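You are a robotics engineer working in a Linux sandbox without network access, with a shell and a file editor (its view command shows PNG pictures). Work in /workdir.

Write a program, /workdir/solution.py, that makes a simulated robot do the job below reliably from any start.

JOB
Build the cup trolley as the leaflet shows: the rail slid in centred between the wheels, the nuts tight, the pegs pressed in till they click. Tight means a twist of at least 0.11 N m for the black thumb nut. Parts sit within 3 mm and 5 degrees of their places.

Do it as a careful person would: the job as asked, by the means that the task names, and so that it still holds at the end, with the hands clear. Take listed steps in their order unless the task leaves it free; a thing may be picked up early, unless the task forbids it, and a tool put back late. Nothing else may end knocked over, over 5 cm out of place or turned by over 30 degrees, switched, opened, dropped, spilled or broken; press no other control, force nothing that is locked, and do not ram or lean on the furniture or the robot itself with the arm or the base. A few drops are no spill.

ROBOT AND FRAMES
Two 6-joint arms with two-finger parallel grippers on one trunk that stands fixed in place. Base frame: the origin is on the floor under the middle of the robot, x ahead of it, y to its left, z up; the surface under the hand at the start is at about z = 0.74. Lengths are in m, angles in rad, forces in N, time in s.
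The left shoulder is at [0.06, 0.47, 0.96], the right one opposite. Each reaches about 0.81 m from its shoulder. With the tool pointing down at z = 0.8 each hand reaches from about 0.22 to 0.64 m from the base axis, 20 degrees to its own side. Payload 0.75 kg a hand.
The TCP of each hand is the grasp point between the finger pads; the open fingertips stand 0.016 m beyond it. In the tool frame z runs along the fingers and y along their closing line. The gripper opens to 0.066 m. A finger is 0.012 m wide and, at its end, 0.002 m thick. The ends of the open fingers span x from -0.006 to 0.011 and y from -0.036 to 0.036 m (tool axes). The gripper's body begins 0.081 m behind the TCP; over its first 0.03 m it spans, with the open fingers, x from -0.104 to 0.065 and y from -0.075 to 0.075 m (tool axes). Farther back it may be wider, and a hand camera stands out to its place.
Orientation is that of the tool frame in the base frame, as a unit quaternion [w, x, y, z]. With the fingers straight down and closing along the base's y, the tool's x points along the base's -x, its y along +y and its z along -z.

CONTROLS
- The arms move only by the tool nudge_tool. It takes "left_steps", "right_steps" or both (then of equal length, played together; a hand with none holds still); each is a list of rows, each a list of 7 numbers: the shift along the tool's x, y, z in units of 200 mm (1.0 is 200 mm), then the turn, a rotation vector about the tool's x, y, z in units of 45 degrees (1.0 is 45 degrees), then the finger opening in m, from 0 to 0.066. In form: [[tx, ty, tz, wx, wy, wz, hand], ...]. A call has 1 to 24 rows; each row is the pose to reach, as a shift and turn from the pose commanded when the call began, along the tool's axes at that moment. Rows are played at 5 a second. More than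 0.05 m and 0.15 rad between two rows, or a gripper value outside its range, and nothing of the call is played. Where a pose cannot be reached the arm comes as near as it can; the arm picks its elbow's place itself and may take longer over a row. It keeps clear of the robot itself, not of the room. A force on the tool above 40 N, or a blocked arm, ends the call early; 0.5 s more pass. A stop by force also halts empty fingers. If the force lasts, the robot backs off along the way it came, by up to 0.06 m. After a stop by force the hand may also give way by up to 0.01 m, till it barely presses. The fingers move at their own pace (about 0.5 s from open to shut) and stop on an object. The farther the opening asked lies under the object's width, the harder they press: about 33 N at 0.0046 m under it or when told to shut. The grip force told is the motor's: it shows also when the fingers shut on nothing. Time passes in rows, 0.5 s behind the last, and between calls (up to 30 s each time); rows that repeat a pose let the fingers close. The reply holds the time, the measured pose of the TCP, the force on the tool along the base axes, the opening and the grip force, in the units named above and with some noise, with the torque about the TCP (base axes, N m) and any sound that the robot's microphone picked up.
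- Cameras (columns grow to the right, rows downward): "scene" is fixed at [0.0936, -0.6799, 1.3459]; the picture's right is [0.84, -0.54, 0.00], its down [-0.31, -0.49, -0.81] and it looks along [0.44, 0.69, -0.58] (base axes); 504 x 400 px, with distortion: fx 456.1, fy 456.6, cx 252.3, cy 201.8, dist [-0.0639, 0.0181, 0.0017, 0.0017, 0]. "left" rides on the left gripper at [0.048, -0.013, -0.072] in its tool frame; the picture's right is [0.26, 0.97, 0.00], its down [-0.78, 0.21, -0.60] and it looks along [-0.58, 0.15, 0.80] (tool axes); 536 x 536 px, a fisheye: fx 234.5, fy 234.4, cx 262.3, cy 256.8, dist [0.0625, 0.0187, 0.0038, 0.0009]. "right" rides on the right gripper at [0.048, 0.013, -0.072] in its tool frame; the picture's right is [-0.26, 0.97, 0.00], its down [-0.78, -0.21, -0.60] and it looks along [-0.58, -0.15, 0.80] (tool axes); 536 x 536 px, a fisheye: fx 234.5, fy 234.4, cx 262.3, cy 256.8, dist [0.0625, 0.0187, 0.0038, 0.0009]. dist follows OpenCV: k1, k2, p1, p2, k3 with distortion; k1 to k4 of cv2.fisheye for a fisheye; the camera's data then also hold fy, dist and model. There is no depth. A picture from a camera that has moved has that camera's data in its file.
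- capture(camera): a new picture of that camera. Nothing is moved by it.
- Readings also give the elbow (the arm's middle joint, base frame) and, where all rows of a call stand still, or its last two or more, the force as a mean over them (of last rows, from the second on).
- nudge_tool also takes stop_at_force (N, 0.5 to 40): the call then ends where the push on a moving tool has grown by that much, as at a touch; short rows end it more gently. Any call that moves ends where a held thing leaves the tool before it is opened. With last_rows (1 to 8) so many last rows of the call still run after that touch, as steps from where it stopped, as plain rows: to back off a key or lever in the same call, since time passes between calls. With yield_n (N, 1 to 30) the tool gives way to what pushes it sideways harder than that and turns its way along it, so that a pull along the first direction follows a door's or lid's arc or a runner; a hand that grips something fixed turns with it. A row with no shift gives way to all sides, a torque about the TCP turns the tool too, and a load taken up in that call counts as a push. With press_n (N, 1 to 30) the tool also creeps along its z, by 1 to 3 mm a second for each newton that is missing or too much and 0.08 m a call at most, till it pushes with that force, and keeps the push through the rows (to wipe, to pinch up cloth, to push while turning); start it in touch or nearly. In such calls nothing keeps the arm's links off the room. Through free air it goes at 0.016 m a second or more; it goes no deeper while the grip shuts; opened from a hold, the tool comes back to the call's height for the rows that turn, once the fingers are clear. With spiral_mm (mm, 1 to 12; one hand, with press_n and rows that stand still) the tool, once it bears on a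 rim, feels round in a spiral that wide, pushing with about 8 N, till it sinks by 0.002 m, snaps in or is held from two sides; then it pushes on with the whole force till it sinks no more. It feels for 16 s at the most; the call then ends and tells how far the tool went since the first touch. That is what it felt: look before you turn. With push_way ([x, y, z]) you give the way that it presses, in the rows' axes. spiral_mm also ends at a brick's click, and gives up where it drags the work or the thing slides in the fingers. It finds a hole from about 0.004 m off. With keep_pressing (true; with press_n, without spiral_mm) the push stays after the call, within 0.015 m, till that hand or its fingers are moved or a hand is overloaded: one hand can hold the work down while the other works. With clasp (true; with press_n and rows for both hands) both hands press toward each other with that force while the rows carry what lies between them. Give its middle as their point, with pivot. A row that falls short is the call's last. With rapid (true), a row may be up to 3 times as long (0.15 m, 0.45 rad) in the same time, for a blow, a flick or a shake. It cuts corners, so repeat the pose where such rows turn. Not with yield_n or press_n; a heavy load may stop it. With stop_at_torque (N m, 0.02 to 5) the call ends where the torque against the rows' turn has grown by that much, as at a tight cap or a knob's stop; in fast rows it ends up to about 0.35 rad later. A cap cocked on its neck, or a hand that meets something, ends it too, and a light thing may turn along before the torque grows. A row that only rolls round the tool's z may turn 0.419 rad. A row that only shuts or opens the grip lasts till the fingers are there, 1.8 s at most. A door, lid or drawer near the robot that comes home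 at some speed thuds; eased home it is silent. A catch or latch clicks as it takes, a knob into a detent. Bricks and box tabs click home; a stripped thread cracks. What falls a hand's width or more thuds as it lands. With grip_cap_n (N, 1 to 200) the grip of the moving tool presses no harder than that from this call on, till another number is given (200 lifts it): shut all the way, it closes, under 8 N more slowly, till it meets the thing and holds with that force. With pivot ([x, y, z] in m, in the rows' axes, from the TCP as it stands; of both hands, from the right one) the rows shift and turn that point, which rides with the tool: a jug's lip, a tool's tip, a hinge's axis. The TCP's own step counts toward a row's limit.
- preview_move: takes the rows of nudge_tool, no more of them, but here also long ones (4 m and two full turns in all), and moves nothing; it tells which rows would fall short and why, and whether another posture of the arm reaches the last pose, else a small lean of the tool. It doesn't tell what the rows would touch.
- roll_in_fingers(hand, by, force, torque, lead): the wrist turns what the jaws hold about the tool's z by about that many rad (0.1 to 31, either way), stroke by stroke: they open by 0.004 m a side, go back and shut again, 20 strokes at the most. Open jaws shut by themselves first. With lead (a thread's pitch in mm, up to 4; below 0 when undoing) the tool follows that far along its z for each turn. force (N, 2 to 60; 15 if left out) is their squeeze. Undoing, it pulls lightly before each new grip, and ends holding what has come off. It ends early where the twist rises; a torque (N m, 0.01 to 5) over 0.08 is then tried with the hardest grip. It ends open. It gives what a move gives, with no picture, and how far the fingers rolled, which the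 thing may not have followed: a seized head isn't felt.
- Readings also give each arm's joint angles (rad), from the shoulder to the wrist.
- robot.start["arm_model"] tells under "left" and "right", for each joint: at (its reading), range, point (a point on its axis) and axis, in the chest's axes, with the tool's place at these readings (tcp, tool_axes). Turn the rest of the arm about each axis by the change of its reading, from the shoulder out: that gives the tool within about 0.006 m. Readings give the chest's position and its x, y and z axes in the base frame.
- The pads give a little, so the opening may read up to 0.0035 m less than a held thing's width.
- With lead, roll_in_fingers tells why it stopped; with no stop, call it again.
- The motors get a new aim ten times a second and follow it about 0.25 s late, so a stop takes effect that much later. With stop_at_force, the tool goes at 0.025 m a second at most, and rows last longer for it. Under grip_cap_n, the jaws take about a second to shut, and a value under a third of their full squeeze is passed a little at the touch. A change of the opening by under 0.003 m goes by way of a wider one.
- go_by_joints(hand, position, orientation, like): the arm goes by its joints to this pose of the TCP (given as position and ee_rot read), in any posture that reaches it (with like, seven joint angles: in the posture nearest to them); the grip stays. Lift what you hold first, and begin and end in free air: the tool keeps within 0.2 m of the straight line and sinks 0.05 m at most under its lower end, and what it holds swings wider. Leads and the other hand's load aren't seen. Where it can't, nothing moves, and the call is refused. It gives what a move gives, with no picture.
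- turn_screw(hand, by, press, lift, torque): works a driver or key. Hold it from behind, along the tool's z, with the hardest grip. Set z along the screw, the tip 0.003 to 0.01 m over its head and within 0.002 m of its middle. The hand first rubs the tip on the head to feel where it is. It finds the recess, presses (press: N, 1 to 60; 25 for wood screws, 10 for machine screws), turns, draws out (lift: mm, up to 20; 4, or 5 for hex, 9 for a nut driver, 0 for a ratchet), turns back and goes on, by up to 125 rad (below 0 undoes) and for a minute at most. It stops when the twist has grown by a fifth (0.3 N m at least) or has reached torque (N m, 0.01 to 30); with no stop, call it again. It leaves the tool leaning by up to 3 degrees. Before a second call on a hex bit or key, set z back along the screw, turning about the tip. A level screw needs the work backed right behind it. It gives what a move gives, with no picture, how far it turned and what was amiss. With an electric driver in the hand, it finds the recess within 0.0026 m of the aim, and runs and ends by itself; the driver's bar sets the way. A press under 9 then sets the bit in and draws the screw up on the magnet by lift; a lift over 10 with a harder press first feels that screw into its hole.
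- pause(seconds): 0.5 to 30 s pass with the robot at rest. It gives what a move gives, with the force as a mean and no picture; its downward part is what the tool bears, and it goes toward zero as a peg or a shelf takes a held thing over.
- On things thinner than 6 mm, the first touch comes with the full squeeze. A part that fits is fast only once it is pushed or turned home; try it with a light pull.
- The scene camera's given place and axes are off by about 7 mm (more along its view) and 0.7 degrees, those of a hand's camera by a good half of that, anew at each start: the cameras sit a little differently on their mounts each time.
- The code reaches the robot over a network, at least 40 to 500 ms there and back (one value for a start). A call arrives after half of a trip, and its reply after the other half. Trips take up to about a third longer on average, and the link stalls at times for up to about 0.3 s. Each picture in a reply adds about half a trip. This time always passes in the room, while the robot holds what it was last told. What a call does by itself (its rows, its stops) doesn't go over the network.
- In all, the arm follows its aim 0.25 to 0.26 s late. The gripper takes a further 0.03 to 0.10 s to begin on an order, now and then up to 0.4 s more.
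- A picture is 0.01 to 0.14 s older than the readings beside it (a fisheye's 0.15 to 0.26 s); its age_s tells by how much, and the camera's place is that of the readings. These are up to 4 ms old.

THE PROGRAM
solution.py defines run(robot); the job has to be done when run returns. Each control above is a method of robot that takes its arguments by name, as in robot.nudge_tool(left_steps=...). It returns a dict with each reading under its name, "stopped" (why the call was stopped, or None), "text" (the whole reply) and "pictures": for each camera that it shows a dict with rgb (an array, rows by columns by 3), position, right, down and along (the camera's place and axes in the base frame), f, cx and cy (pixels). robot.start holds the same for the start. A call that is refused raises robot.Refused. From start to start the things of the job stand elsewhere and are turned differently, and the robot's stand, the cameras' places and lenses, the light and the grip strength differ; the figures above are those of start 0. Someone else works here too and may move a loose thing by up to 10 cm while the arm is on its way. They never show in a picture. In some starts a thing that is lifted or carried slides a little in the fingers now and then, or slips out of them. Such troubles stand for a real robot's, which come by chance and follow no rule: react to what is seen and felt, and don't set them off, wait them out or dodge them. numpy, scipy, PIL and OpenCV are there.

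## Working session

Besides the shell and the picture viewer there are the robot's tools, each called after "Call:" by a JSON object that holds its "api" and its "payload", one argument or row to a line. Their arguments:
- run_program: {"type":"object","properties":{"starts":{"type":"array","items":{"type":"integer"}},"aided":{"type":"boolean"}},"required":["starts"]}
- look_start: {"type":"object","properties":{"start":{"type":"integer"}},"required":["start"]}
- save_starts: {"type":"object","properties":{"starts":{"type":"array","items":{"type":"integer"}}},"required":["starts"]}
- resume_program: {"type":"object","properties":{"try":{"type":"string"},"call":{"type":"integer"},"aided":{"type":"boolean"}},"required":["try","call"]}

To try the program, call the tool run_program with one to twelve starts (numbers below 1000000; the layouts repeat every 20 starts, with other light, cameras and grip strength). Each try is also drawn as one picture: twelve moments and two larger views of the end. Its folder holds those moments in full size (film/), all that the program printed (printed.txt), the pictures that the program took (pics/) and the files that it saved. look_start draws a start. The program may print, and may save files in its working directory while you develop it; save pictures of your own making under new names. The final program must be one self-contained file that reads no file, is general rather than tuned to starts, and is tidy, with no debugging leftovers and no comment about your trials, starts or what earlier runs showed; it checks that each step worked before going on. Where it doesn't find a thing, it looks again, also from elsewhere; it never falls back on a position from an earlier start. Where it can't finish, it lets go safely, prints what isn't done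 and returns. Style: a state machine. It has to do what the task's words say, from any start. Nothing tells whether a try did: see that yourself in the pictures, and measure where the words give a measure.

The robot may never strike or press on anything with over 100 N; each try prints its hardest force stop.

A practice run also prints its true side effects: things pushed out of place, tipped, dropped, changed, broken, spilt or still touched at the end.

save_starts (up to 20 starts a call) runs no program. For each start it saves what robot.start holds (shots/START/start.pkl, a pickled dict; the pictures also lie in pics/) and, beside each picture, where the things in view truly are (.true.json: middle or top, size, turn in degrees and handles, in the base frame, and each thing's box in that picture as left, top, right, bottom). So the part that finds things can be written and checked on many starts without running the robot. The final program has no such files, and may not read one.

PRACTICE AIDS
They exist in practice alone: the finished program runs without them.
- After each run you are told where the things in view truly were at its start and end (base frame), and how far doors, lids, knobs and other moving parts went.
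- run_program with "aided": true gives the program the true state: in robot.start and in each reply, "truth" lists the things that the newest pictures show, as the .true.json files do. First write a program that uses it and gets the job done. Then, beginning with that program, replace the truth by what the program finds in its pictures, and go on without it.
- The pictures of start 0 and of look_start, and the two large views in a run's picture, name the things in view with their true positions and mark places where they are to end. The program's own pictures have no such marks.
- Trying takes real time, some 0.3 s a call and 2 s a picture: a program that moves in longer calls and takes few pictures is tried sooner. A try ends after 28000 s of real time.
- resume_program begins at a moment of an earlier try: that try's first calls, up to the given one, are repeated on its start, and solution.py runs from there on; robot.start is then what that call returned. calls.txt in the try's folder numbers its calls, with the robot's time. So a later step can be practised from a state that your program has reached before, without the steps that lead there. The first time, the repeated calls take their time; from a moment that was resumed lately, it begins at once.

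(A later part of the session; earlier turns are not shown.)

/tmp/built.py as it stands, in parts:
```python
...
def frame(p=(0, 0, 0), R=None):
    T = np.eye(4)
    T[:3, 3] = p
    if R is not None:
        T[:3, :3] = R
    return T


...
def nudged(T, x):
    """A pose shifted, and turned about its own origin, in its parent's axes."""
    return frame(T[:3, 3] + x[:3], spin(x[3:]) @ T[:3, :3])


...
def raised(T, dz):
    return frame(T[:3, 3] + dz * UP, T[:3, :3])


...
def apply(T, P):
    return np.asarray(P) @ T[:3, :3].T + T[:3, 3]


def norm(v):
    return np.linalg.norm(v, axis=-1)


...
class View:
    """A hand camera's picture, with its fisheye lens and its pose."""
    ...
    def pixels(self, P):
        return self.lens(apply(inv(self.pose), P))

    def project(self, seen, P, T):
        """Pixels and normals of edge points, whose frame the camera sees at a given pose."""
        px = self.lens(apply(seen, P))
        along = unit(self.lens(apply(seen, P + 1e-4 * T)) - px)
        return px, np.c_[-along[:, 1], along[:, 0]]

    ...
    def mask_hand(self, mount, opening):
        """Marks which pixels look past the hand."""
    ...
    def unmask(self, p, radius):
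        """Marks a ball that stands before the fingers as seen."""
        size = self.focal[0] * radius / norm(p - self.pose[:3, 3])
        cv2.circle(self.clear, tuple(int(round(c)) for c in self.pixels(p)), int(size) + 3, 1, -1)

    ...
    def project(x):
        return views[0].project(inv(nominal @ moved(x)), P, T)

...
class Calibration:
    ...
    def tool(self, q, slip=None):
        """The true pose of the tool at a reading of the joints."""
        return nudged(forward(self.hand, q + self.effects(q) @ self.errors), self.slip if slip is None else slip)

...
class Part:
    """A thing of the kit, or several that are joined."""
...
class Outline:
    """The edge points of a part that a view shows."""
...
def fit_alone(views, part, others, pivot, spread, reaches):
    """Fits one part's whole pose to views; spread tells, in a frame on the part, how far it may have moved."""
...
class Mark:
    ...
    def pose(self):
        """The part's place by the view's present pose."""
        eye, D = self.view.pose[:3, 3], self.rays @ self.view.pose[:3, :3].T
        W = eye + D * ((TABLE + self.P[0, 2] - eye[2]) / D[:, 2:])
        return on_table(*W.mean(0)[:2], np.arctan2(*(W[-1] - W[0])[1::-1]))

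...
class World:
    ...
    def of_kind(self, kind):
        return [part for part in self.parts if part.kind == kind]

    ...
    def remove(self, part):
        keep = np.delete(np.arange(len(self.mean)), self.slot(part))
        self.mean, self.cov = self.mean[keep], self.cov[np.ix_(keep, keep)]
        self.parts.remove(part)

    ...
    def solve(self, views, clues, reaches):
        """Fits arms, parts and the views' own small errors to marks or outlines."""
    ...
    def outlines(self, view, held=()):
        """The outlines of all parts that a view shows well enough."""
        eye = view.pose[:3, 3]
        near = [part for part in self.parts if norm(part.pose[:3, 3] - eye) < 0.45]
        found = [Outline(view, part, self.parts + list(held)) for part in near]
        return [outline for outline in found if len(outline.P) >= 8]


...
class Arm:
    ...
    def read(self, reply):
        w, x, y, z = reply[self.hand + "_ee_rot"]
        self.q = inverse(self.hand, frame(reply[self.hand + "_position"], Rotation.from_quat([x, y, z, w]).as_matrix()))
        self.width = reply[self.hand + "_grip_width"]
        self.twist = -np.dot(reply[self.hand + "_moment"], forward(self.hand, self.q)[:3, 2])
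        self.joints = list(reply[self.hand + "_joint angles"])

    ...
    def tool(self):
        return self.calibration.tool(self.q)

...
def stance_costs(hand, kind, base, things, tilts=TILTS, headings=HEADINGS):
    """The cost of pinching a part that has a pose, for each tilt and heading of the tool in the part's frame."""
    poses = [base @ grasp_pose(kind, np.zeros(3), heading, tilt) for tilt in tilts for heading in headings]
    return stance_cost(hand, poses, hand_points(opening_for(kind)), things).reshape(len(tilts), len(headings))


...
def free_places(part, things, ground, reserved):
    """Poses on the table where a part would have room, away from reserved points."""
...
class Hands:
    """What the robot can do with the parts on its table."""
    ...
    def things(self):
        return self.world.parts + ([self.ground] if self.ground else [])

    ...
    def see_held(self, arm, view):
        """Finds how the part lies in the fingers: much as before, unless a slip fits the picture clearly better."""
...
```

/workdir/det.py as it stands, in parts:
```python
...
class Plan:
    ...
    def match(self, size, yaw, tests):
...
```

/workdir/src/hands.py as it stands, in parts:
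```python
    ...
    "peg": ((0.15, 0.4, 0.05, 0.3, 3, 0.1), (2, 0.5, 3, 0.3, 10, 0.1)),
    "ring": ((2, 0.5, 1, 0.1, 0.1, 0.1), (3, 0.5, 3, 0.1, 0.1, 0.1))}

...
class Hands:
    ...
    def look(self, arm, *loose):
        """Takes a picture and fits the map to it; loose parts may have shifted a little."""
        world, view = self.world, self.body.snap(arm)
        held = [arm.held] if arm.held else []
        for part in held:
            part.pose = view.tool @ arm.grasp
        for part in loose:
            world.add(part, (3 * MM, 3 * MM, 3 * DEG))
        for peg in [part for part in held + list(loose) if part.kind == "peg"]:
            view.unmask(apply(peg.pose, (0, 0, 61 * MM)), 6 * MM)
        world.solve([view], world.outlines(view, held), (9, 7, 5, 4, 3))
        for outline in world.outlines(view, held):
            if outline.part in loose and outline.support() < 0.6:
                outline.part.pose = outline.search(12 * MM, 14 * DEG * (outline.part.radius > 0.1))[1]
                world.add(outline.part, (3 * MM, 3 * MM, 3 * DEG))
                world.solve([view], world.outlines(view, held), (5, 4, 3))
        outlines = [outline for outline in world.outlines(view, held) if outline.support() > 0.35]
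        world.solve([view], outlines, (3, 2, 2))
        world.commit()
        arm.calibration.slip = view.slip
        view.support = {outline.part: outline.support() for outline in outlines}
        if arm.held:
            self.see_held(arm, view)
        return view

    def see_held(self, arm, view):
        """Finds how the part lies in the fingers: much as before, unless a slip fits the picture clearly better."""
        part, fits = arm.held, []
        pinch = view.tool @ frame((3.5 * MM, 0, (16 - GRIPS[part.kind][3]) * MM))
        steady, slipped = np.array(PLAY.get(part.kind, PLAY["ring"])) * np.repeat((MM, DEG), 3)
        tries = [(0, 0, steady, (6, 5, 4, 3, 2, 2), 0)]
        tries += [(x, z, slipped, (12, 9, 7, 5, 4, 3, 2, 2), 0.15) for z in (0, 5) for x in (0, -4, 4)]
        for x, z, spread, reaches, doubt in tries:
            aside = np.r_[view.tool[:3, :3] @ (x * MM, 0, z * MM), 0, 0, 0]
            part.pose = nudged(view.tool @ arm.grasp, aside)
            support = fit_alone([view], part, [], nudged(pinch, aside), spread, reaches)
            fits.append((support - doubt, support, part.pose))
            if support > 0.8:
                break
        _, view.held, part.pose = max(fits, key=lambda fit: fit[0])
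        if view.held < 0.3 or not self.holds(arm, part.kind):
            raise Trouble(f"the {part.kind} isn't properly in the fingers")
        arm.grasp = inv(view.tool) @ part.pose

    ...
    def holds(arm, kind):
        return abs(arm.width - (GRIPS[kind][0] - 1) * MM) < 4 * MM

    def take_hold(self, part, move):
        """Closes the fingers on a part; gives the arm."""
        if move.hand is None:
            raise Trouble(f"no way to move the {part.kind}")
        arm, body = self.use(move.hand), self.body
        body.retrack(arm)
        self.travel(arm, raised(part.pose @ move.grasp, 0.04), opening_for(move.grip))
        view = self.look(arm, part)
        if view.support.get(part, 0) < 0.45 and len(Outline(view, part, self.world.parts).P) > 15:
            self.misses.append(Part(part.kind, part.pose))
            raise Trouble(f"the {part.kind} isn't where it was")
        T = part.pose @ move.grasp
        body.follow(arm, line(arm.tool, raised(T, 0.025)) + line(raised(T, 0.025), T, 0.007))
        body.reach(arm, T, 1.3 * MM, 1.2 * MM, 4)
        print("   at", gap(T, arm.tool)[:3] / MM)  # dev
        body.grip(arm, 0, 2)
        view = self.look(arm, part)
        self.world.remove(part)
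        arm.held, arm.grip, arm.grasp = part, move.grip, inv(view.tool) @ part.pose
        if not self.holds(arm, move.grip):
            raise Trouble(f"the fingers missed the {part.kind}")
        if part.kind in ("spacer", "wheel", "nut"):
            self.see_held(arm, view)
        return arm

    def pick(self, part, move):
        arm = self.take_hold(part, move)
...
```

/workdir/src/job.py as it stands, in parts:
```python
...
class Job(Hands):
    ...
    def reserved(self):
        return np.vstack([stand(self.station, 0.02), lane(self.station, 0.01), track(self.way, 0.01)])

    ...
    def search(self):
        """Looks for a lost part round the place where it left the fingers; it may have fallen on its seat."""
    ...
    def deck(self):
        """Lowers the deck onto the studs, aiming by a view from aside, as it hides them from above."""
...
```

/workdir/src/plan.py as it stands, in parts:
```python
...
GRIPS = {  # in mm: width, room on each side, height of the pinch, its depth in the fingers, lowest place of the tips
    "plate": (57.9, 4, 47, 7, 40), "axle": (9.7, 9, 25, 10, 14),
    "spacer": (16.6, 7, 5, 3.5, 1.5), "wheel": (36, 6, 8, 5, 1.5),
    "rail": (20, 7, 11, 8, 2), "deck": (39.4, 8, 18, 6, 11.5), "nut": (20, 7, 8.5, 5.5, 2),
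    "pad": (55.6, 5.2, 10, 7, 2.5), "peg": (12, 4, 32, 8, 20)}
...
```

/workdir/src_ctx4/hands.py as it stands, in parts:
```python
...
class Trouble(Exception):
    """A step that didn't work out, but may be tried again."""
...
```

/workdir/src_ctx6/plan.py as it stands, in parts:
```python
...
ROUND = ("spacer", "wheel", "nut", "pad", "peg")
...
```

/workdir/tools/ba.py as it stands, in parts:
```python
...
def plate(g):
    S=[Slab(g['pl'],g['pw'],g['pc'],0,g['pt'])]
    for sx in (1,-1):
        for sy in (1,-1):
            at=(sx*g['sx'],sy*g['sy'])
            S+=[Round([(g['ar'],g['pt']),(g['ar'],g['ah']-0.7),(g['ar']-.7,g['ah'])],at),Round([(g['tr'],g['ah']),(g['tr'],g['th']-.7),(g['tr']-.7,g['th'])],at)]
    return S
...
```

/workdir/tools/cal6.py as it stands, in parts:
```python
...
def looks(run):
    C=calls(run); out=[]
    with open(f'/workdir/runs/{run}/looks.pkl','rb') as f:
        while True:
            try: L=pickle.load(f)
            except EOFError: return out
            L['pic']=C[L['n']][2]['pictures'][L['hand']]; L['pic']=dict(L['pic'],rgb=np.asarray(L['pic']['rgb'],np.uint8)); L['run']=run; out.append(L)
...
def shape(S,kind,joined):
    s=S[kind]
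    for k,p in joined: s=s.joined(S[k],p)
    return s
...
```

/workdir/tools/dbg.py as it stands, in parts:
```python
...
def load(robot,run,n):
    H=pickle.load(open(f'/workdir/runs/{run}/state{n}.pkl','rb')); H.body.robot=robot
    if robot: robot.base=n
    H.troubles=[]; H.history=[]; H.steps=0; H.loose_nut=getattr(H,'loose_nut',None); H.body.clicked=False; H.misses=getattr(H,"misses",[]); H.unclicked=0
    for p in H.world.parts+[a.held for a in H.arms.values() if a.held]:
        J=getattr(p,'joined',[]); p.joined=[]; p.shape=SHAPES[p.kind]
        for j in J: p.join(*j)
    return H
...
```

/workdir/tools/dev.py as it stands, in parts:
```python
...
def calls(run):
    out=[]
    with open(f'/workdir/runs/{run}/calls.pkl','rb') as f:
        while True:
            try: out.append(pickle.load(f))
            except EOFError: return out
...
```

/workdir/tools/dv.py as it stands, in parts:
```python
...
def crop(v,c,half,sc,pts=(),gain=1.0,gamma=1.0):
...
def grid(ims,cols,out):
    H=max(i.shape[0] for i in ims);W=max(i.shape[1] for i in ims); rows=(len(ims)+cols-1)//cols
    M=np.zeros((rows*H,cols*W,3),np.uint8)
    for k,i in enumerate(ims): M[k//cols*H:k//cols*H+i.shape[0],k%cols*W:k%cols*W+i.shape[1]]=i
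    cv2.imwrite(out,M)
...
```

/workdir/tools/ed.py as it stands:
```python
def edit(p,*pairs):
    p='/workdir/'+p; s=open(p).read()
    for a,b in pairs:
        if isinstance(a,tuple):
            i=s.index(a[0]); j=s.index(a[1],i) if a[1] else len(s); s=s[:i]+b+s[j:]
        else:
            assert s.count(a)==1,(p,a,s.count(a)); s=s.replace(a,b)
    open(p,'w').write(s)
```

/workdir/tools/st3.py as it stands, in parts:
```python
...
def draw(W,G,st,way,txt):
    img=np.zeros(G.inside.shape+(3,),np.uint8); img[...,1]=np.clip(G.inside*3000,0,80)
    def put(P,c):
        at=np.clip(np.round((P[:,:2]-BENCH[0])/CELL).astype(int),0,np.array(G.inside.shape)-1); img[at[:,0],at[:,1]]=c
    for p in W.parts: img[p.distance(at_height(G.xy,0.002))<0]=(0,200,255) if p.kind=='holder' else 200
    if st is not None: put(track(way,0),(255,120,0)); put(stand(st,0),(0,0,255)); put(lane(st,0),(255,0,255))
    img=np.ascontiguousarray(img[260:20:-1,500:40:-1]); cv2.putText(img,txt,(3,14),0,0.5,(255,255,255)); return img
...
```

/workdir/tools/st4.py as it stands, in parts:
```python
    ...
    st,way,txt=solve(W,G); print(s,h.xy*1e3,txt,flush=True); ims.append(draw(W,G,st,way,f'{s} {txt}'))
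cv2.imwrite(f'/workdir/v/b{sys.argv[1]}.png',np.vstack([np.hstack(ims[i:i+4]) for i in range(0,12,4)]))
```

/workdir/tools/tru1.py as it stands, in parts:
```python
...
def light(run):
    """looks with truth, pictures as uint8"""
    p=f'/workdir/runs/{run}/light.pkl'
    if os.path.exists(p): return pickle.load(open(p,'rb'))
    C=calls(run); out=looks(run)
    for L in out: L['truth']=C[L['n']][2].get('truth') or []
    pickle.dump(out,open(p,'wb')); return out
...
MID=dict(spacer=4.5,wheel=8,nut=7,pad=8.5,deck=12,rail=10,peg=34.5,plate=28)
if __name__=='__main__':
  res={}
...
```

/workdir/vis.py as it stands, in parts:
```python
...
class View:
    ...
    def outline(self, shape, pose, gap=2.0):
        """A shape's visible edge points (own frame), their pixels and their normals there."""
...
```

```bash
cd /workdir; export PYTHONPATH=$PYTHONPATH:/workdir/tools; cat tools/tru1.py | head -40; cat > tools/gr1.py <<'E'
from tru1 import *
import re,types
def looks(run):
    out={}
    with open(f'/workdir/runs/{run}/looks.pkl','rb') as f:
        while True:
            try: L=pickle.load(f); out[L['n']]=L
            except EOFError: return out
def view_of(C,L):
    v=View(C[L['n']][2]['pictures'][L['hand']]); v.mask_hand(L['mount'],L['opening']); v.tool=L['tool']; v.pose=v.tool@L['mount']; return v
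def held(v,kind,grasp):
    arm=types.SimpleNamespace(held=Part(kind,v.tool@grasp),grasp=grasp,width=(GRIPS[kind][0]-1)*MM)
    if kind=='peg': v.unmask(apply(arm.held.pose,(0,0,61*MM)),6*MM)
    try: Hands.see_held(Hands,arm,v)
    except Trouble: pass
    return v.held,arm.grasp
if __name__=='__main__':
  for run in sys.argv[1:]:
    LL=looks(run); C=calls(run); ns=sorted(LL); lines=open(f'/workdir/runs/{run}/log.txt').read().splitlines()
    for i,l in enumerate(lines):
        m=re.match(r' take (spacer|wheel|nut|pad|peg) \[(.*?)\].*tilt (\d+)',l)
        if not m or not lines[i+2].startswith('   at'): continue
        kind=m[1]; k=ns.index(int(lines[i+1].split()[0][1:])); L1,L2,L3=[LL[n] for n in ns[k:k+3]]; xy=np.array(m[2].split(),float)*MM
        P=[min((p for kk,p,j in L['parts'] if kk==kind),key=lambda p:norm(p[:2,3]-xy)) for L in (L1,L2)]
        A=inv(L2['tool'])@P[1]; B=inv(L2['tool'])@P[0]; B[1,3]-=apply(B,(0,0,GRIPS[kind][2]*MM))[1]
        v=view_of(C,L2); (sa,A2),(sb,B2)=held(v,kind,A),held(v,kind,B); s=''
        if L3['held']: v=view_of(C,L3); (ta,A3),(tb,B3)=held(v,kind,A2),held(v,kind,B2); s=f'then {ta:.2f} {tb:.2f} d{norm(A3[:3,3]-B3[:3,3])/MM:.1f} mvA {norm(A3[:3,3]-A2[:3,3])/MM:.1f} mvB {norm(B3[:3,3]-B2[:3,3])/MM:.1f} fromB {(B3[:3,3]-B[:3,3])/MM}'
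        print(run[-2:],L2['n'],kind,m[3],f'A {sa:.2f} B {sb:.2f} d0 {norm(A[:3,3]-B[:3,3])/MM:.1f} d{norm(A2[:3,3]-B2[:3,3])/MM:.1f}',s,flush=True)
E
export OMP_NUM_THREADS=1; python3 tools/gr1.py 031_start{63,64,68,69,73} 027_start3{0,1,5} > /tmp/a.txt &  python3 tools/gr1.py 031_start{74,75,77,78,79} 027_start3{6,7} > /tmp/b.txt; wait; cat /tmp/a.txt /tmp/b.txt > /tmp/g.txt; wc -l /tmp/g.txt; awk '{d=substr($11,2); if (d>1.2) print}' /tmp/g.txt
```

```text
import sys; sys.path.insert(0,'/workdir/tools')
from cal6 import *
def light(run):
    """looks with truth, pictures as uint8"""
    p=f'/workdir/runs/{run}/light.pkl'
    if os.path.exists(p): return pickle.load(open(p,'rb'))
    C=calls(run); out=looks(run)
    for L in out: L['truth']=C[L['n']][2].get('truth') or []
    pickle.dump(out,open(p,'wb')); return out
def true_of(L,kind,p):
    c=[t for t in L['truth'] if NAME.get(t['name'])==kind]
    return min(c,key=lambda t:norm(np.array(t['centre'])-p),default=None)
MID=dict(spacer=4.5,wheel=8,nut=7,pad=8.5,deck=12,rail=10,peg=34.5,plate=28)
if __name__=='__main__':
  res={}
  for run in sys.argv[1:]:
    for L in light(run):
        if not L['held']: continue
        k,T=L['held']; pl=[p for kk,p,j in L['parts'] if kk=='plate']
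        if not pl: continue
        c=apply(T,(0,0,MID[k]*MM)); t=true_of(L,k,c); tp=true_of(L,'plate',c)
        if t is None or tp is None or norm(c[:2]-pl[0][:2,3])>0.09 or norm(t['centre']-c)>0.02: continue
        ty=tp['yaw']*DEG; ty+=np.pi*(abs(wrapped(ty-yaw_of(pl[0])))>1.5)
        rel=apply(inv(on_table(*tp['centre'][:2],yaw_of(pl[0]))),t['centre']); est=apply(inv(pl[0]),c)
        e=pl[0][:3,:3]@(rel-est); h=unit(L['tool'][:3,0]*(1,1,0)); ee=np.array([e@h,e@np.cross(-UP,h)*SIDE[L['hand']],e[2]])/MM
        res.setdefault(k,[]).append(np.r_[ee,t['tilt'],np.arccos(T[2,2])/DEG,c[2]*1e3-740,L['n'],int(run[-2:])])
  for k,v in res.items():
    v=np.array(v); print(k,len(v),'true-est (toward tool +x, y, up) median',np.median(v[:,:3],0),'mad',1.48*np.median(np.abs(v[:,:3]-np.median(v[:,:3],0)),0),'tilt',np.median(v[:,3:5],0))
    for s in np.unique(v[:,-1]): print('     ',int(s),np.median(v[v[:,-1]==s,:5],0),end='')
    print()
  pickle.dump(res,open('/tmp/res.pkl','wb'))
262 /tmp/g.txt
63 44 spacer 0 A 0.39 B 0.47 d0 1.7 d2.5 
63 127 spacer 0 A 0.69 B 0.75 d0 3.6 d1.4 then 0.86 0.86 d0.3 mvA 1.8 mvB 0.7 fromB [-1.6 -0.1 -3.3]
63 151 spacer 0 A 0.49 B 0.54 d0 1.5 d8.5 then 0.49 0.65 d8.4 mvA 0.9 mvB 0.9 fromB [-7.1 -1.9  7.4]
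64 98 spacer 10 A 0.65 B 0.71 d0 2.1 d1.5 then 0.82 0.84 d0.5 mvA 1.1 mvB 0.0 fromB [-0.8 -0.1 -1.5]
68 63 spacer 0 A 0.71 B 0.72 d0 1.8 d1.6 then 0.82 0.84 d0.5 mvA 2.9 mvB 1.8 fromB [ 0.3 -0.3 -2.5]
68 93 spacer 18 A 0.68 B 0.45 d0 2.3 d1.9 then 0.89 0.88 d0.2 mvA 1.3 mvB 1.6 fromB [-0.8 -0.2 -1.8]
68 178 wheel 37 A 0.37 B 0.51 d0 15.4 d12.8 then 0.39 0.74 d16.2 mvA 0.3 mvB 3.7 fromB [-1.7 -0.2 -3.2]
73 68 spacer 0 A 0.68 B 0.66 d0 1.1 d2.0 then 0.91 0.90 d0.6 mvA 1.7 mvB 0.3 fromB [ 0.  -0.1 -1.9]
31 56 spacer 0 A 0.46 B 0.47 d0 1.8 d8.2 
31 95 spacer 18 A 0.57 B 0.40 d0 6.7 d3.0 then 0.57 0.63 d5.3 mvA 0.3 mvB 5.1 fromB [-5.5 -0.   3.1]
31 112 spacer 18 A 0.56 B 0.42 d0 1.9 d2.0 then 0.83 0.86 d0.4 mvA 2.5 mvB 2.3 fromB [-0.5 -0.2 -2.4]
35 67 nut 18 A 0.75 B 0.87 d0 4.9 d2.1 
77 772 peg 10 A 0.85 B 0.91 d0 1.8 d2.3 then 0.83 0.86 d2.3 mvA 0.2 mvB 0.4 fromB [-0.5 -0.  -2. ]
78 42 spacer 0 A 0.75 B 0.79 d0 1.9 d2.2 then 0.91 0.93 d0.7 mvA 2.5 mvB 1.0 fromB [ 0.  -0.2 -2.6]
78 98 spacer 0 A 0.42 B 0.47 d0 2.9 d11.6 then 0.43 0.72 d3.2 mvA 0.2 mvB 9.9 fromB [-2.3 -0.1  0.7]
79 78 spacer 0 A 0.41 B 0.65 d0 2.2 d3.2 then 0.40 0.81 d3.3 mvA 2.2 mvB 1.8 fromB [-0.7 -0.1 -1. ]
79 139 spacer 10 A 0.39 B 0.43 d0 2.2 d1.9 then 0.68 0.73 d2.2 mvA 2.6 mvB 1.7 fromB [-1.2 -0.  -1. ]
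79 174 wheel 31 A 0.65 B 0.67 d0 2.3 d3.4 then 0.44 0.59 d3.7 mvA 0.7 mvB 1.0 fromB [ 0.6  0.  -1.7]
79 193 wheel 0 A 0.60 B 0.54 d0 2.3 d1.4 then 0.76 0.75 d0.0 mvA 0.7 mvB 2.0 fromB [ 2.6 -0.1 -0.4]
36 156 wheel 0 A 0.56 B 0.57 d0 0.7 d1.4 then 0.78 0.78 d0.0 mvA 0.2 mvB 1.5 fromB [ 0.8 -0.   0. ]
37 754 peg 10 A 0.86 B 0.73 d0 2.4 d3.9 then 0.89 0.78 d3.4 mvA 0.3 mvB 0.5 fromB [ 1.4 -0.5 -0.6]
```

```bash
cd /workdir; export PYTHONPATH=$PYTHONPATH:/workdir/tools; python3 - <<'E'
import cv2,numpy as np
ims=[]
for r,ns in (('031_start63',(151,154)),('031_start78',(98,101)),('031_start79',(78,81)),('027_start31',(95,98)),('031_start79',(174,177))):
    ims.append(np.vstack([cv2.imread(f'runs/{r}/o_{n}.png')[290:650,260:620] for n in ns]))
cv2.imwrite('v/a.png',np.hstack(ims))
E
```

```text
(no output)
```

View /workdir/v/a.png

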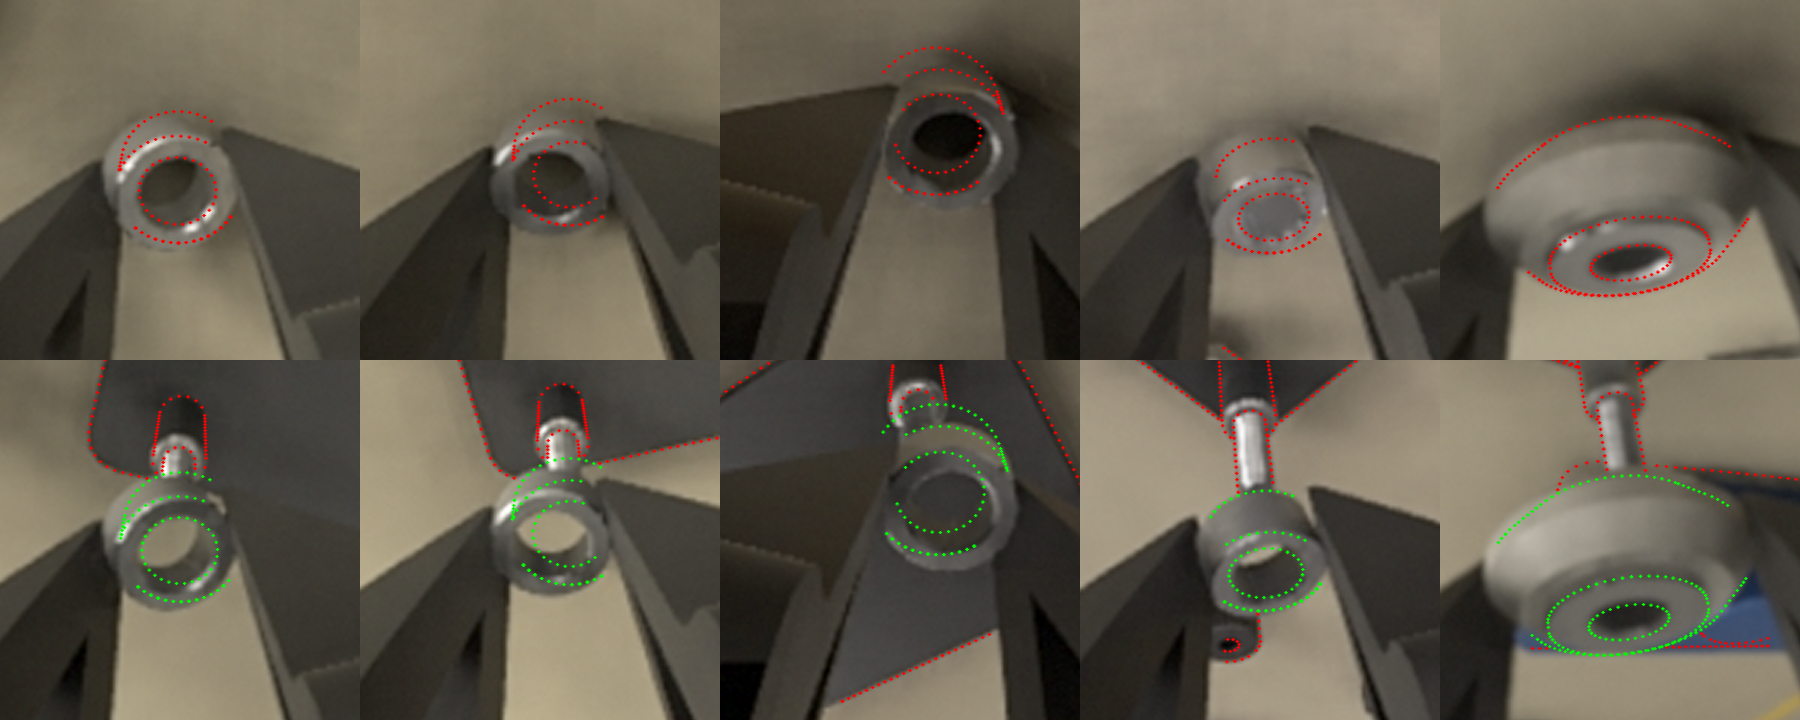

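```bash
cd /workdir; export PYTHONPATH=$PYTHONPATH:/workdir/tools; python3 - <<'E'
import re,numpy as np,collections
D=collections.defaultdict(list)
for l in open('/tmp/g.txt'):
    w=l.split(); m=re.search(r'then (\S+) (\S+) .*fromB \[(.*)\]',l)
    if m and float(m[2])>0.7: D[(w[2],int(w[3])>12)].append(np.array(m[3].split(),float))
for k in sorted(D): v=np.array(D[k]); print(k,len(v),v.mean(0).round(2),v.std(0).round(2),v.min(0),v.max(0))
E
```

```text
('nut', False) 49 [-0.13 -0.01 -0.36] [0.95 0.16 0.69] [-2.6 -0.4 -2.4] [3.1 0.3 1.6]
('pad', False) 10 [ 0.13 -0.07 -0.39] [0.44 0.08 0.39] [-0.5 -0.2 -1.3] [0.8 0.1 0.1]
('pad', True) 2 [ 0.35  0.05 -0.1 ] [0.35 0.15 0.2 ] [-0.  -0.1 -0.3] [0.7 0.2 0.1]
('peg', False) 30 [ 0.24 -0.03 -0.27] [1.   0.19 0.59] [-2.5 -0.5 -2.3] [2.3 0.2 0.4]
('peg', True) 5 [ 0.1  -0.22 -0.48] [0.38 0.17 0.6 ] [-0.6 -0.5 -1.4] [0.4 0.  0.1]
('spacer', False) 49 [-0.09 -0.11 -1.42] [0.63 0.08 0.8 ] [-2.3 -0.4 -3.3] [ 1.3 -0.   0.7]
('spacer', True) 8 [-0.32 -0.21 -1.3 ] [0.7  0.06 0.69] [-1.4 -0.3 -2.4] [ 0.6 -0.1 -0.3]
('wheel', False) 40 [ 0.05 -0.08 -0.23] [0.93 0.07 0.83] [-4.4 -0.2 -1.9] [ 2.6 -0.   3.8]
('wheel', True) 9 [-0.18 -0.1  -0.27] [0.72 0.07 1.27] [-1.7 -0.2 -3.2] [ 1.  -0.   2.1]
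```

```bash
cd /workdir; export PYTHONPATH=$PYTHONPATH:/workdir/tools; export OMP_NUM_THREADS=1
python3 - <<'E'
from ed import edit
edit('src/hands.py',
(("""        tries = [(0, 0, steady""","""            support = fit_alone([view], part, []"""),
'''        tries = [(x, z, steady, (5, 4, 3, 3, 2, 2), 0.02 * np.hypot(x, z)) for z in (0, -2, 2) for x in (0, -1.5, 1.5, -3, 3)]
        tries += [(x, z, slipped, (12, 9, 7, 5, 4, 3, 2, 2), 0.18) for z in (0, 5) for x in (0, -4, 4)]
        across = -apply(arm.grasp, GRIPS[part.kind][2] * MM * UP)[1] * (part.kind in ROUND)
        for x, z, spread, reaches, doubt in tries:
            aside = np.r_[view.tool[:3, :3] @ (x * MM, across, z * MM), 0, 0, 0]
            part.pose = nudged(view.tool @ arm.grasp, aside)
'''),
('"ring": ((2, 0.5, 1, 0.1, 0.1, 0.1), (3, 0.5, 3, 0.1, 0.1, 0.1))','"ring": ((1.5, 0.2, 1, 0.1, 0.1, 0.1), (3, 0.2, 3, 0.1, 0.1, 0.1))'),
(("""        view = self.look(arm, part)
        self.world.remove(part)""","""        return arm

    def pick("""),'''        if part.kind not in ROUND:
            self.look(arm, part)
        self.world.remove(part)
        arm.held, arm.grip, arm.grasp = part, move.grip, inv(arm.tool) @ part.pose
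        if not self.holds(arm, move.grip):
            raise Trouble(f"the fingers missed the {part.kind}")
'''),
("""            if outline.part in loose and outline.support() < 0.6:
                outline.part.pose = outline.search(12 * MM, 14 * DEG * (outline.part.radius > 0.1))[1]
                world.add(outline.part, (3 * MM, 3 * MM, 3 * DEG))
                world.solve([view], world.outlines(view, held), (5, 4, 3))
""","""            if outline.part in loose and outline.support() < 0.6:
                self.find_again(outline, held)
"""),
("""    def see_held(self""","""    def find_again(self, outline, held):
        \"\"\"Looks for a part a little farther off, and takes that place if it fits clearly better.\"\"\"
        world, view, part = self.world, outline.view, outline.part
        before, support = part.pose, outline.support()
        part.pose = outline.search(12 * MM, 14 * DEG * (part.radius > 0.1))[1]
        spread = (3 * MM, 3 * MM, MM, 1e-4, 1e-4, 3 * DEG)
        if fit_alone([view], part, world.parts + held, part.pose, spread, (5, 4, 3, 2)) < support + 0.08:
            part.pose = before
        else:
            part.pose = raised(part.pose, before[2, 3] - part.pose[2, 3])
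            world.solve([view], world.outlines(view, held), (5, 4, 3)) if world.add(part, (3 * MM, 3 * MM, 3 * DEG)) else None

    def see_held(self"""),
("""            world.solve([view], world.outlines(view, held), (5, 4, 3)) if world.add(part, (3 * MM, 3 * MM, 3 * DEG)) else None
""","""            world.add(part, (3 * MM, 3 * MM, 3 * DEG))
            world.solve([view], world.outlines(view, held), (5, 4, 3))
"""))
E
cat > tools/gr2.py <<'E'
from gr1 import *
ims=[]
for run in sys.argv[2:]:
    LL=looks(run); C=calls(run); ns=sorted(LL); lines=open(f'/workdir/runs/{run}/log.txt').read().splitlines()
    for i,l in enumerate(lines):
        m=re.match(r' take (spacer|wheel|nut|pad|peg) \[(.*?)\].*tilt (\d+)',l)
        if not m or not lines[i+2].startswith('   at'): continue
        kind=m[1]; k=ns.index(int(lines[i+1].split()[0][1:])); L1,L2,L3=[LL[n] for n in ns[k:k+3]]; xy=np.array(m[2].split(),float)*MM
        if not L3['held']: continue
        P=min((p for kk,p,j in L1['parts'] if kk==kind),key=lambda p:norm(p[:2,3]-xy)); B=inv(L2['tool'])@P
        v=view_of(C,L3); old=inv(v.tool)@L3['held'][1]; s,G=held(v,kind,B); so=Outline(v,Part(kind,v.tool@old)).support()
        print(run[-2:],L3['n'],kind,m[3],f'old {so:.2f} new {s:.2f} d {norm(G[:3,3]-old[:3,3])/MM:.1f} fromB {(G[:3,3]-B[:3,3])/MM}',flush=True)
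        if norm(G[:3,3]-old[:3,3])>2*MM or s<0.62: ims.append(crop(v,v.pixels(apply(v.tool@G,(0,0,0.008+0.03*(kind=='peg')))),60+30*0,3,[Outline(v,Part(kind,v.tool@old)).project()[0],Outline(v,Part(kind,v.tool@G)).project()[0]],gamma=0.75))
grid(ims,5,f'/workdir/v/b{sys.argv[1]}.png')
E
python3 tools/gr2.py 1 031_start{63,64,68,69,73} 027_start3{0,1,5} > /tmp/a.txt &  python3 tools/gr2.py 2 031_start{74,75,77,78,79} 027_start3{6,7} > /tmp/b.txt; wait; cat /tmp/a.txt /tmp/b.txt > /tmp/g2.txt; awk '{if ($10>1.5 || $8<0.62) print}' /tmp/g2.txt; awk '{n[$3]++; a[$3]+=$6; b[$3]+=$8; d[$3]+=$10} END {for (k in n) print k,n[k],a[k]/n[k],b[k]/n[k],d[k]/n[k]}' /tmp/g2.txt; python3 -c "
import cv2,numpy as np
a,b=[cv2.imread(f'v/b{i}.png') for i in (1,2)]; w=max(a.shape[1],b.shape[1]); cv2.imwrite('v/a.png',np.vstack([np.pad(x,((0,0),(0,w-x.shape[1]),(0,0))) for x in (a,b)]))"
```

```text
63 154 spacer 0 old 0.49 new 0.69 d 4.9 fromB [-0.1 -1.4 -3. ]
64 629 peg 10 old 0.79 new 0.83 d 1.9 fromB [-0.4 -0.5 -1.8]
68 182 wheel 37 old 0.39 new 0.73 d 16.3 fromB [-1.6 -1.6 -3.3]
31 98 spacer 18 old 0.57 new 0.59 d 2.5 fromB [-4.  -1.1  0.7]
78 101 spacer 0 old 0.43 new 0.95 d 3.6 fromB [-0.5 -1.7 -2.3]
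79 81 spacer 0 old 0.40 new 0.80 d 3.3 fromB [-0.7  1.5 -1.1]
79 142 spacer 10 old 0.68 new 0.77 d 3.0 fromB [-0.8 -0.1 -1.7]
79 177 wheel 31 old 0.44 new 0.61 d 3.2 fromB [ 0.4  0.5 -1.1]
spacer 60 0.826 0.846333 0.458333
pad 12 0.9625 0.9625 0
nut 50 0.8758 0.8772 0.192
wheel 60 0.732 0.747667 0.458333
peg 37 0.832162 0.83027 0.445946
```

View /workdir/v/a.png

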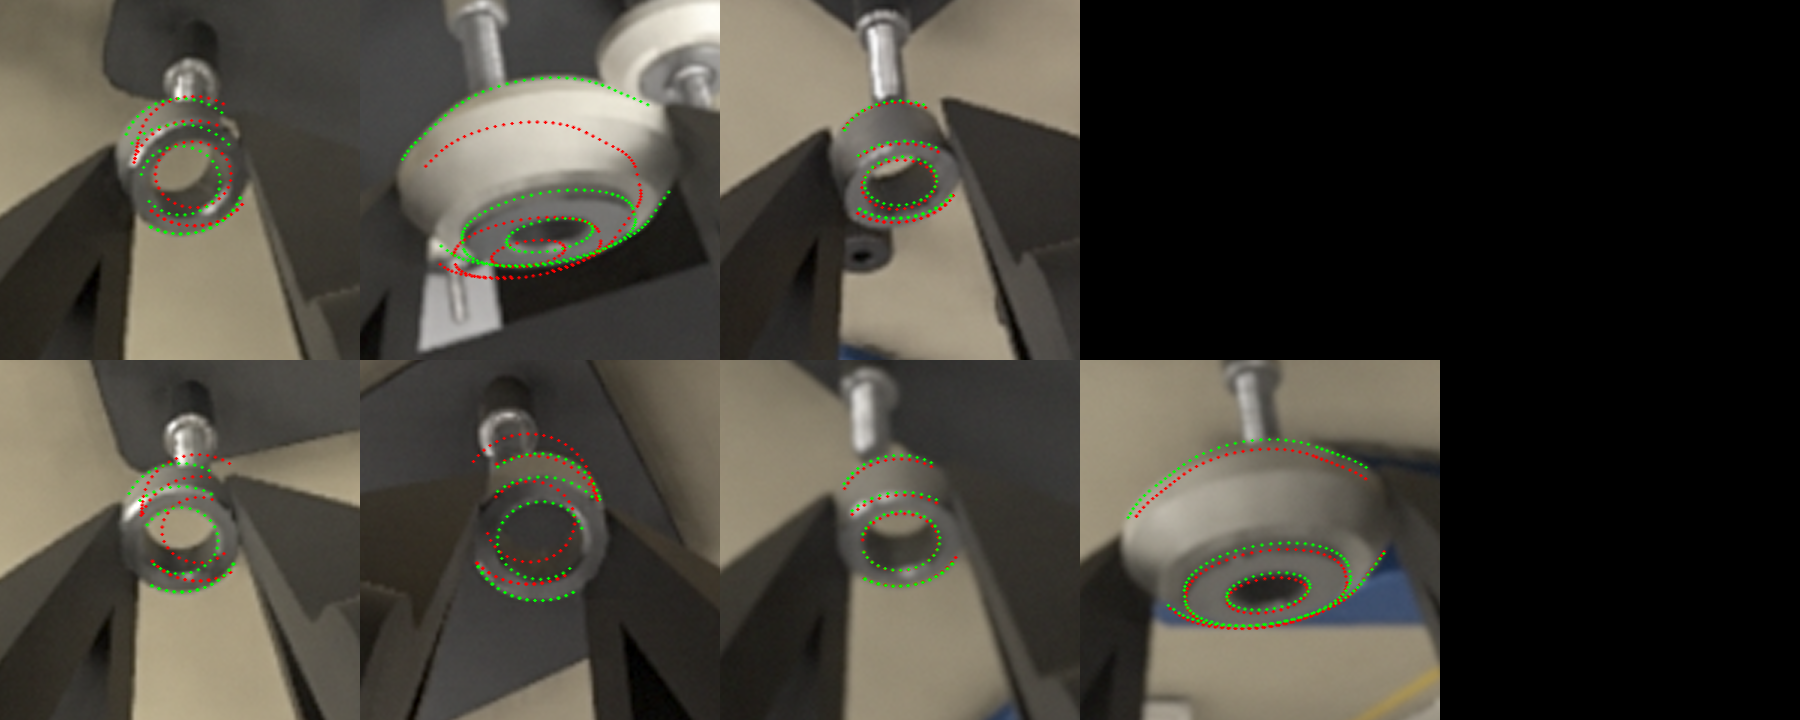

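```bash
cd /workdir; export PYTHONPATH=$PYTHONPATH:/workdir/tools; head -20 runs/031_start73/log.txt | cut -c1-150; cat > tools/d73.py <<'E'
from st3 import *
H=load(None,'031_start73',211); deck=H.world.of_kind('deck')[0]; things=H.things(); goal=H.plate.pose@frame(SEAT['deck']*MM*UP)
print(deck.xy,H.plate.xy)
for hand in SIDE:
    for nm,T in (('deck',deck.pose),('goal',goal)):
        c=stance_costs(hand,'deck',T,[t for t in things if t is not deck]); print(hand,nm,c.min(1))
fp=free_places(deck,things,H.ground,H.reserved()); print(len(fp),[(p[:2,3]*1e3).round().tolist() for p,c in fp])
cv2.imwrite('/workdir/v/a.png',cv2.resize(draw(H.world,H.ground,H.station,H.way,''),None,fx=2,fy=2))
E
python3 tools/d73.py
```

```text
   peg 0.97
   peg 0.97
   peg 0.96
== 24 set_plate t 37
  T plate[483,-122,28]y-91t0
== 24 clear t 37
  T plate[483,-122,28]y-91t0
 take spacer [ 408.4 -237.9] right cost 0.0 tilt 0 head -4
 L27 r spacer 0.90 [-0.3 -0.   0. ]
   at [-0.8  0.9 -0.8]
 L30 r spacer 0.82 [ 1.1 -0.6  0. ]
 L36 r spacer 0.89 [ 0.8 -0.7 -0. ]
== 36 set_plate t 90
  T plate[483,-122,28]y-91t0
 take plate [ 481.2 -122.3] right cost 0.4 tilt 0 head 50
 L38 r plate 0.84 [ 0.   0.1 -0.1]
   at [-0.2  0.7  1.2]
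 L41 r plate 0.85 [0.2 0.  0.2]
 L45 r plate 0.84 [ 0.9 -0.5 -0.2]
== 45 set_plate t 104
[0.6 0.2] [ 0.5 -0.2]
left deck [inf 0.3 0.9 1.7 2.7 4.3 6.3 7.8]
left goal [inf inf inf inf inf inf inf inf]
right deck [inf inf inf inf inf inf inf inf]
right goal [0.  0.3 0.9 1.8 2.9 5.1 6.6 8. ]
13 [[540.0, 80.0], [540.0, 100.0], [540.0, 120.0], [560.0, -360.0], [560.0, -340.0], [560.0, 80.0], [560.0, 100.0], [560.0, 120.0], [580.0, -360.0], [580.0, -340.0], [580.0, -320.0], [580.0, 100.0], [580.0, 120.0]]
```

View /workdir/v/a.png

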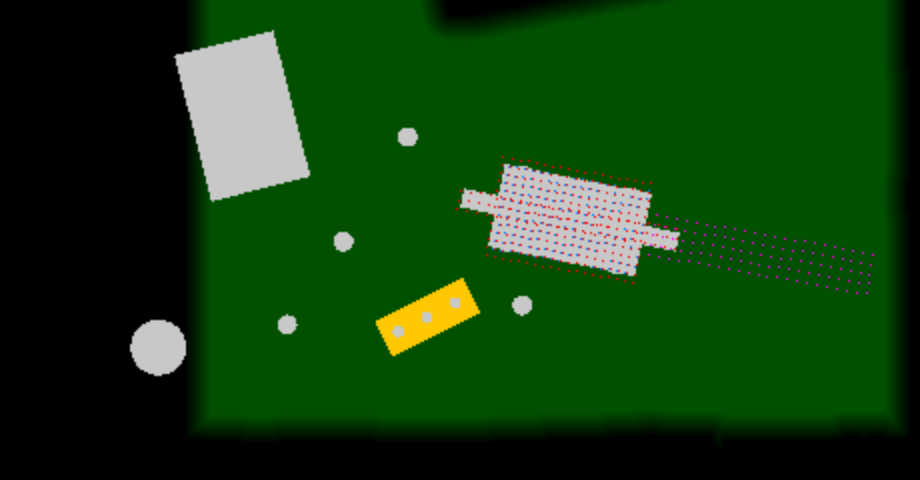

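```bash
cd /workdir; export PYTHONPATH=$PYTHONPATH:/workdir/tools; cat > tools/cl.py <<'E'
import sys; sys.path.insert(0,'/workdir/tools')
from dbg import *
C=calls(sys.argv[1])
for n in range(int(sys.argv[2]),int(sys.argv[3])+1):
    name,kw,r=C[n]
    if name=='capture' or isinstance(r,str): print(n,name); continue
    h='left' if 'left_steps' in kw or kw.get('hand')=='left' else 'right'
    print(n,name[:5],h[0],len(kw.get(h+'_steps',[])),f"t{r['clock']:.1f}",np.array(r[h+'_position'])*1e3,'F',np.array(r[h+'_wrist_force']),'q',np.array(r[h+'_joint angles'])[[0,1,3,4,5,6]]/DEG,f"w{r[h+'_grip_width']*1e3:.1f} g{r[h+'_grasp_force']:.0f}",(r['stopped'] or '')[:70])
E
python3 tools/cl.py 031_start74 259 272; grep -A28 "^deck: the arm" runs/031_start74/log.txt | cut -c1-170;  python3 tools/cl.py 031_start63 268 278; grep -E "^==|T plate" runs/031_start63/log.txt | cut -c1-40 | paste - - | sed -n '14,40p'
```

```text
259 nudge l 8 t526.4 [620.9 200.9 773.3] F [-6.8  3.3 -1.2] q [ 22.4  57.8  53.3  12.6  53.2 -29.1] w55.7 g0 
260 nudge l 4 t527.8 [621.4 200.4 772.9] F [ 3.8 -1.5 -1.6] q [ 22.4  58.1  52.8  12.6  53.5 -28.9] w55.7 g0 
261 nudge l 2 t529.0 [621.1 200.3 772.8] F [ 5.3 -2.7 -0.2] q [ 22.5  58.   52.8  12.5  53.6 -29. ] w39.3 g32 
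262 capture
263 nudge l 9 t531.7 [620.4 200.1 815.5] F [-1.4  0.9 -6.9] q [ 22.5  54.3  51.6  11.9  58.7 -28.1] w39.3 g33 
264 capture
265 nudge l 24 t534.4 [605.8 202.7 816.5] F [-2.8  1.4 -3.4] q [ 23.   54.2  50.8  10.5  64.  -25. ] w39.3 g33 stopped in row 6 (left hand): the force on the tool passed its limit a
266 nudge l 7 t536.4 [605.2 203.8 839.4] F [-7.4  1.9 -4.9] q [ 22.8  53.1  48.3  10.6  68.2 -24.9] w39.3 g33 
267 nudge l 11 t539.3 [582.  203.9 804.4] F [ 3.8 -1.9 -5. ] q [ 23.8  46.8  68.4  12.4  49.5 -27.2] w39.3 g33 
268 nudge l 9 t541.7 [583.7 202.7 772.2] F [-4.3  0.6  0.5] q [ 23.9  50.2  68.6  13.   45.7 -27.8] w39.2 g33 
269 nudge l 2 t542.9 [584.2 203.  772.6] F [-4.3  2.2  0.2] q [ 23.8  50.2  68.5  13.1  45.7 -27.9] w55.2 g0 
270 nudge l 7 t545.0 [583.6 202.8 807. ] F [-2.7  0.4 -2.1] q [ 23.7  47.   67.5  12.7  50.3 -27.2] w55.2 g0 
271 capture
272 nudge l 17 t549.4 [279.6 415.6 978.6] F [3.3 0.3 3.1] q [ 11.5 -22.3 128.2   2.8  75.2   1.3] w55.2 g0 
deck: the arm was stopped on its way
== 265 recover t 534
  T plate[406,-12,28]y-72t0 spacer[413,50,16]y103t0 wheel[448,-56,29]y-117t0 spacer[364,33,16]y-162t0 wheel[364,33,29]y-1t0 spacer[448,-56,16]y3t0 wheel[399,-73,29]y22t1 
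 L271 l deck 0.65 [ 1.7 -1.   0.6]
== 271 survey t 545
  T plate[406,-12,28]y-72t0 spacer[413,50,16]y103t0 wheel[448,-56,29]y-117t0 spacer[364,33,16]y-162t0 wheel[364,33,29]y-1t0 spacer[448,-56,16]y3t0 wheel[399,-73,29]y22t1 
   peg 0.92
   peg 0.85
   peg 0.81
== 294 centre_rail t 590
  T plate[406,-12,28]y-72t0 spacer[413,50,16]y103t0 wheel[448,-56,29]y-117t0 spacer[364,33,16]y-162t0 wheel[364,33,29]y-1t0 spacer[448,-56,16]y3t0 wheel[399,-73,29]y22t1 
 L297 r plate 0.78 [-0.4 -0.1  0.1]
   rail 0.84 -0.2
== 297 deck t 614
  T plate[406,-12,28]y-72t0 spacer[413,50,16]y103t0 wheel[448,-56,29]y-117t0 spacer[364,33,16]y-162t0 wheel[364,33,29]y-1t0 spacer[448,-56,16]y3t0 wheel[399,-73,29]y22t1 
 take deck [580.6 200.4] left cost 1.6 tilt 10 head -49
 L300 l deck 0.81 [-0.1 -0.3  0. ]
   at [-0.   0.9  0.2]
 L303 l deck 0.77 [ 0.6 -0.7 -0.1]
 L305 l held 0.81 [ 0.4 -0.4 -0.2 -0.2 -0.3  0.1] w39.0 T plate[406,-12,28]y-72t0 rail[406,-11,28]y-72t1 deck[581,201,58]y-122t0
 L308 l plate 0.86 [-0.4 -0.  -0.1] held 0.79 [ 0.1 -0.1  0.  -0.1 -0.1  0.1] w39.0 T plate[406,-12,28]y-72t0 rail[406,-11,28]y-72t1 deck[437,44,78]y-72t1
 L310 l held 0.81 [-0.1  0.1 -0.   0.   0.2 -0.1] w39.0 T plate[406,-12,28]y-72t0 rail[406,-11,28]y-72t1 deck[407,-10,74]y-72t0
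   sunk 7.3 [-0.2  1.2]
   down [-0.1  0.6 -0.2]
 L315 l held 0.79 [-0.1 -0.1 -0.   0.1 -0.1  0. ] w39.0 T plate[406,-11,28]y-72t0 rail[405,-10,28]y-72t0 deck[406,-11,50]y-72t0
 L318 l plate 0.78 [-0.4  1.   0.1]
   deck 0.82 [0.  0.  0.1]
== 318 nuts t 653
  T plate[406,-11,28]y-72t0 spacer[413,50,16]y103t0 wheel[448,-56,29]y-117t0 spacer[364,34,16]y-162t0 wheel[363,34,29]y-1t0 spacer[448,-56,16]y3t0 wheel[398,-72,29]y22t0 
268 nudge l 9 t566.4 [522.5 273.5 816.9] F [-1.4 -0.2 -3.9] q [23.1 40.8 75.3 -0.1 66.3  6.2] w38.7 g32 
269 capture
270 nudge l 22 t572.6 [388.5  55.8 837.1] F [ 1.1 -4.  -4.1] q [ 51.6  44.3  64.3   0.   73.5 -18.8] w38.7 g32 
271 capture
272 nudge l 9 t575.6 [326.5  56.6 838.1] F [ 2.5 -5.  -3.8] q [ 57.3  36.8  78.3  -0.3  67.  -13. ] w38.7 g33 
273 capture
274 nudge l 4 t577.7 [325.5  57.  833.9] F [ 0.9 -1.5 -4.6] q [ 57.5  37.1  78.5  -0.6  66.7 -12.5] w38.7 g33 
275 nudge l 4 t579.2 [325.7  56.1 833.7] F [-0.5  0.4 -4.8] q [ 57.5  37.1  78.5  -0.5  66.5 -12.2] w38.7 g33 
276 nudge l 12 t581.1 [325.2  55.4 830.6] F [ 1.1 -3.4  0. ] q [ 57.5  37.4  78.7  -0.3  65.9 -12.5] w0.5 g26 stopped in row 7 (left hand): the held thing left the tool; the comman
277 nudge l 2 t582.4 [325.7  55.8 830.4] F [ 3.8 -4.7  1. ] q [ 57.5  37.4  78.7  -0.5  65.8 -12.5] w55.8 g0 
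278 nudge l 7 t584.5 [323.3  58.5 861.7] F [ 1.2 -3.3  0.6] q [ 57.6  34.9  76.8  -0.5  71.5 -12.4] w55.8 g0 
== 146 spacers t 327	  T plate[318,53,28]y-68t0 spacer[315,-9
== 162 spacers t 357	  T plate[319,52,28]y-69t0 spacer[363,9,
== 162 wheels t 357	  T plate[319,52,28]y-69t0 spacer[363,9,
== 177 wheels t 388	  T plate[319,52,28]y-69t0 spacer[363,9,
== 194 wheels t 422	  T plate[319,53,28]y-70t0 spacer[362,9,
== 210 wheels t 454	  T plate[319,54,28]y-70t0 spacer[363,10
== 228 wheels t 490	  T plate[320,54,28]y-69t0 spacer[364,11
== 228 rail t 490	  T plate[320,54,28]y-69t0 spacer[364,11
 L236 r plate 0.72 [-0.5 -0.6  0.1] held	 L239 r plate 0.67 [0.1 0.2 0. ] held 0.
 L241 r plate 0.74 [-0.1 -0.3  0. ] held	 L243 r plate 0.79 [ 0.3  1.  -0.1] held
 L247 r plate 0.84 [ 0.1 -0.1 -0.2] held	== 250 centre_rail t 533
  T plate[320,54,28]y-69t0 spacer[365,11	== 259 deck t 548
  T plate[320,54,28]y-69t0 spacer[365,11	 L269 l held 0.84 [-0.   0.   0.1 -0.   
 L271 l plate 0.81 [ 0.7 -1.  -0.1] held	 L273 l held 0.87 [ 0.1  0.1  0.2 -0.1 -
== 276 recover t 581	  T plate[320,54,28]y-69t0 spacer[365,11
== 278 search t 584	  T plate[320,54,28]y-69t0 spacer[365,11
== 285 deck t 594	  T plate[320,54,28]y-69t0 spacer[365,11
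== 285 nuts t 594	  T plate[320,54,28]y-69t0 spacer[365,11
== 298 tighten t 655	  T plate[320,54,28]y-69t0 spacer[365,11
== 359 nuts t 757	  T plate[316,57,28]y-70t0 spacer[359,13
== 373 tighten t 792	  T plate[316,56,28]y-71t0 spacer[359,12
== 433 nuts t 891	  T plate[316,57,28]y-71t0 spacer[359,13
== 448 tighten t 928	  T plate[316,57,28]y-71t0 spacer[358,13
== 515 nuts t 1031	  T plate[312,57,28]y-75t0 spacer[352,9,
== 529 tighten t 1065	  T plate[312,56,28]y-75t0 spacer[351,9,
== 602 nuts t 1176	  T plate[312,55,28]y-80t0 spacer[347,5,
== 602 centre_rail t 1176	  T plate[312,55,28]y-80t0 spacer[347,5,
```

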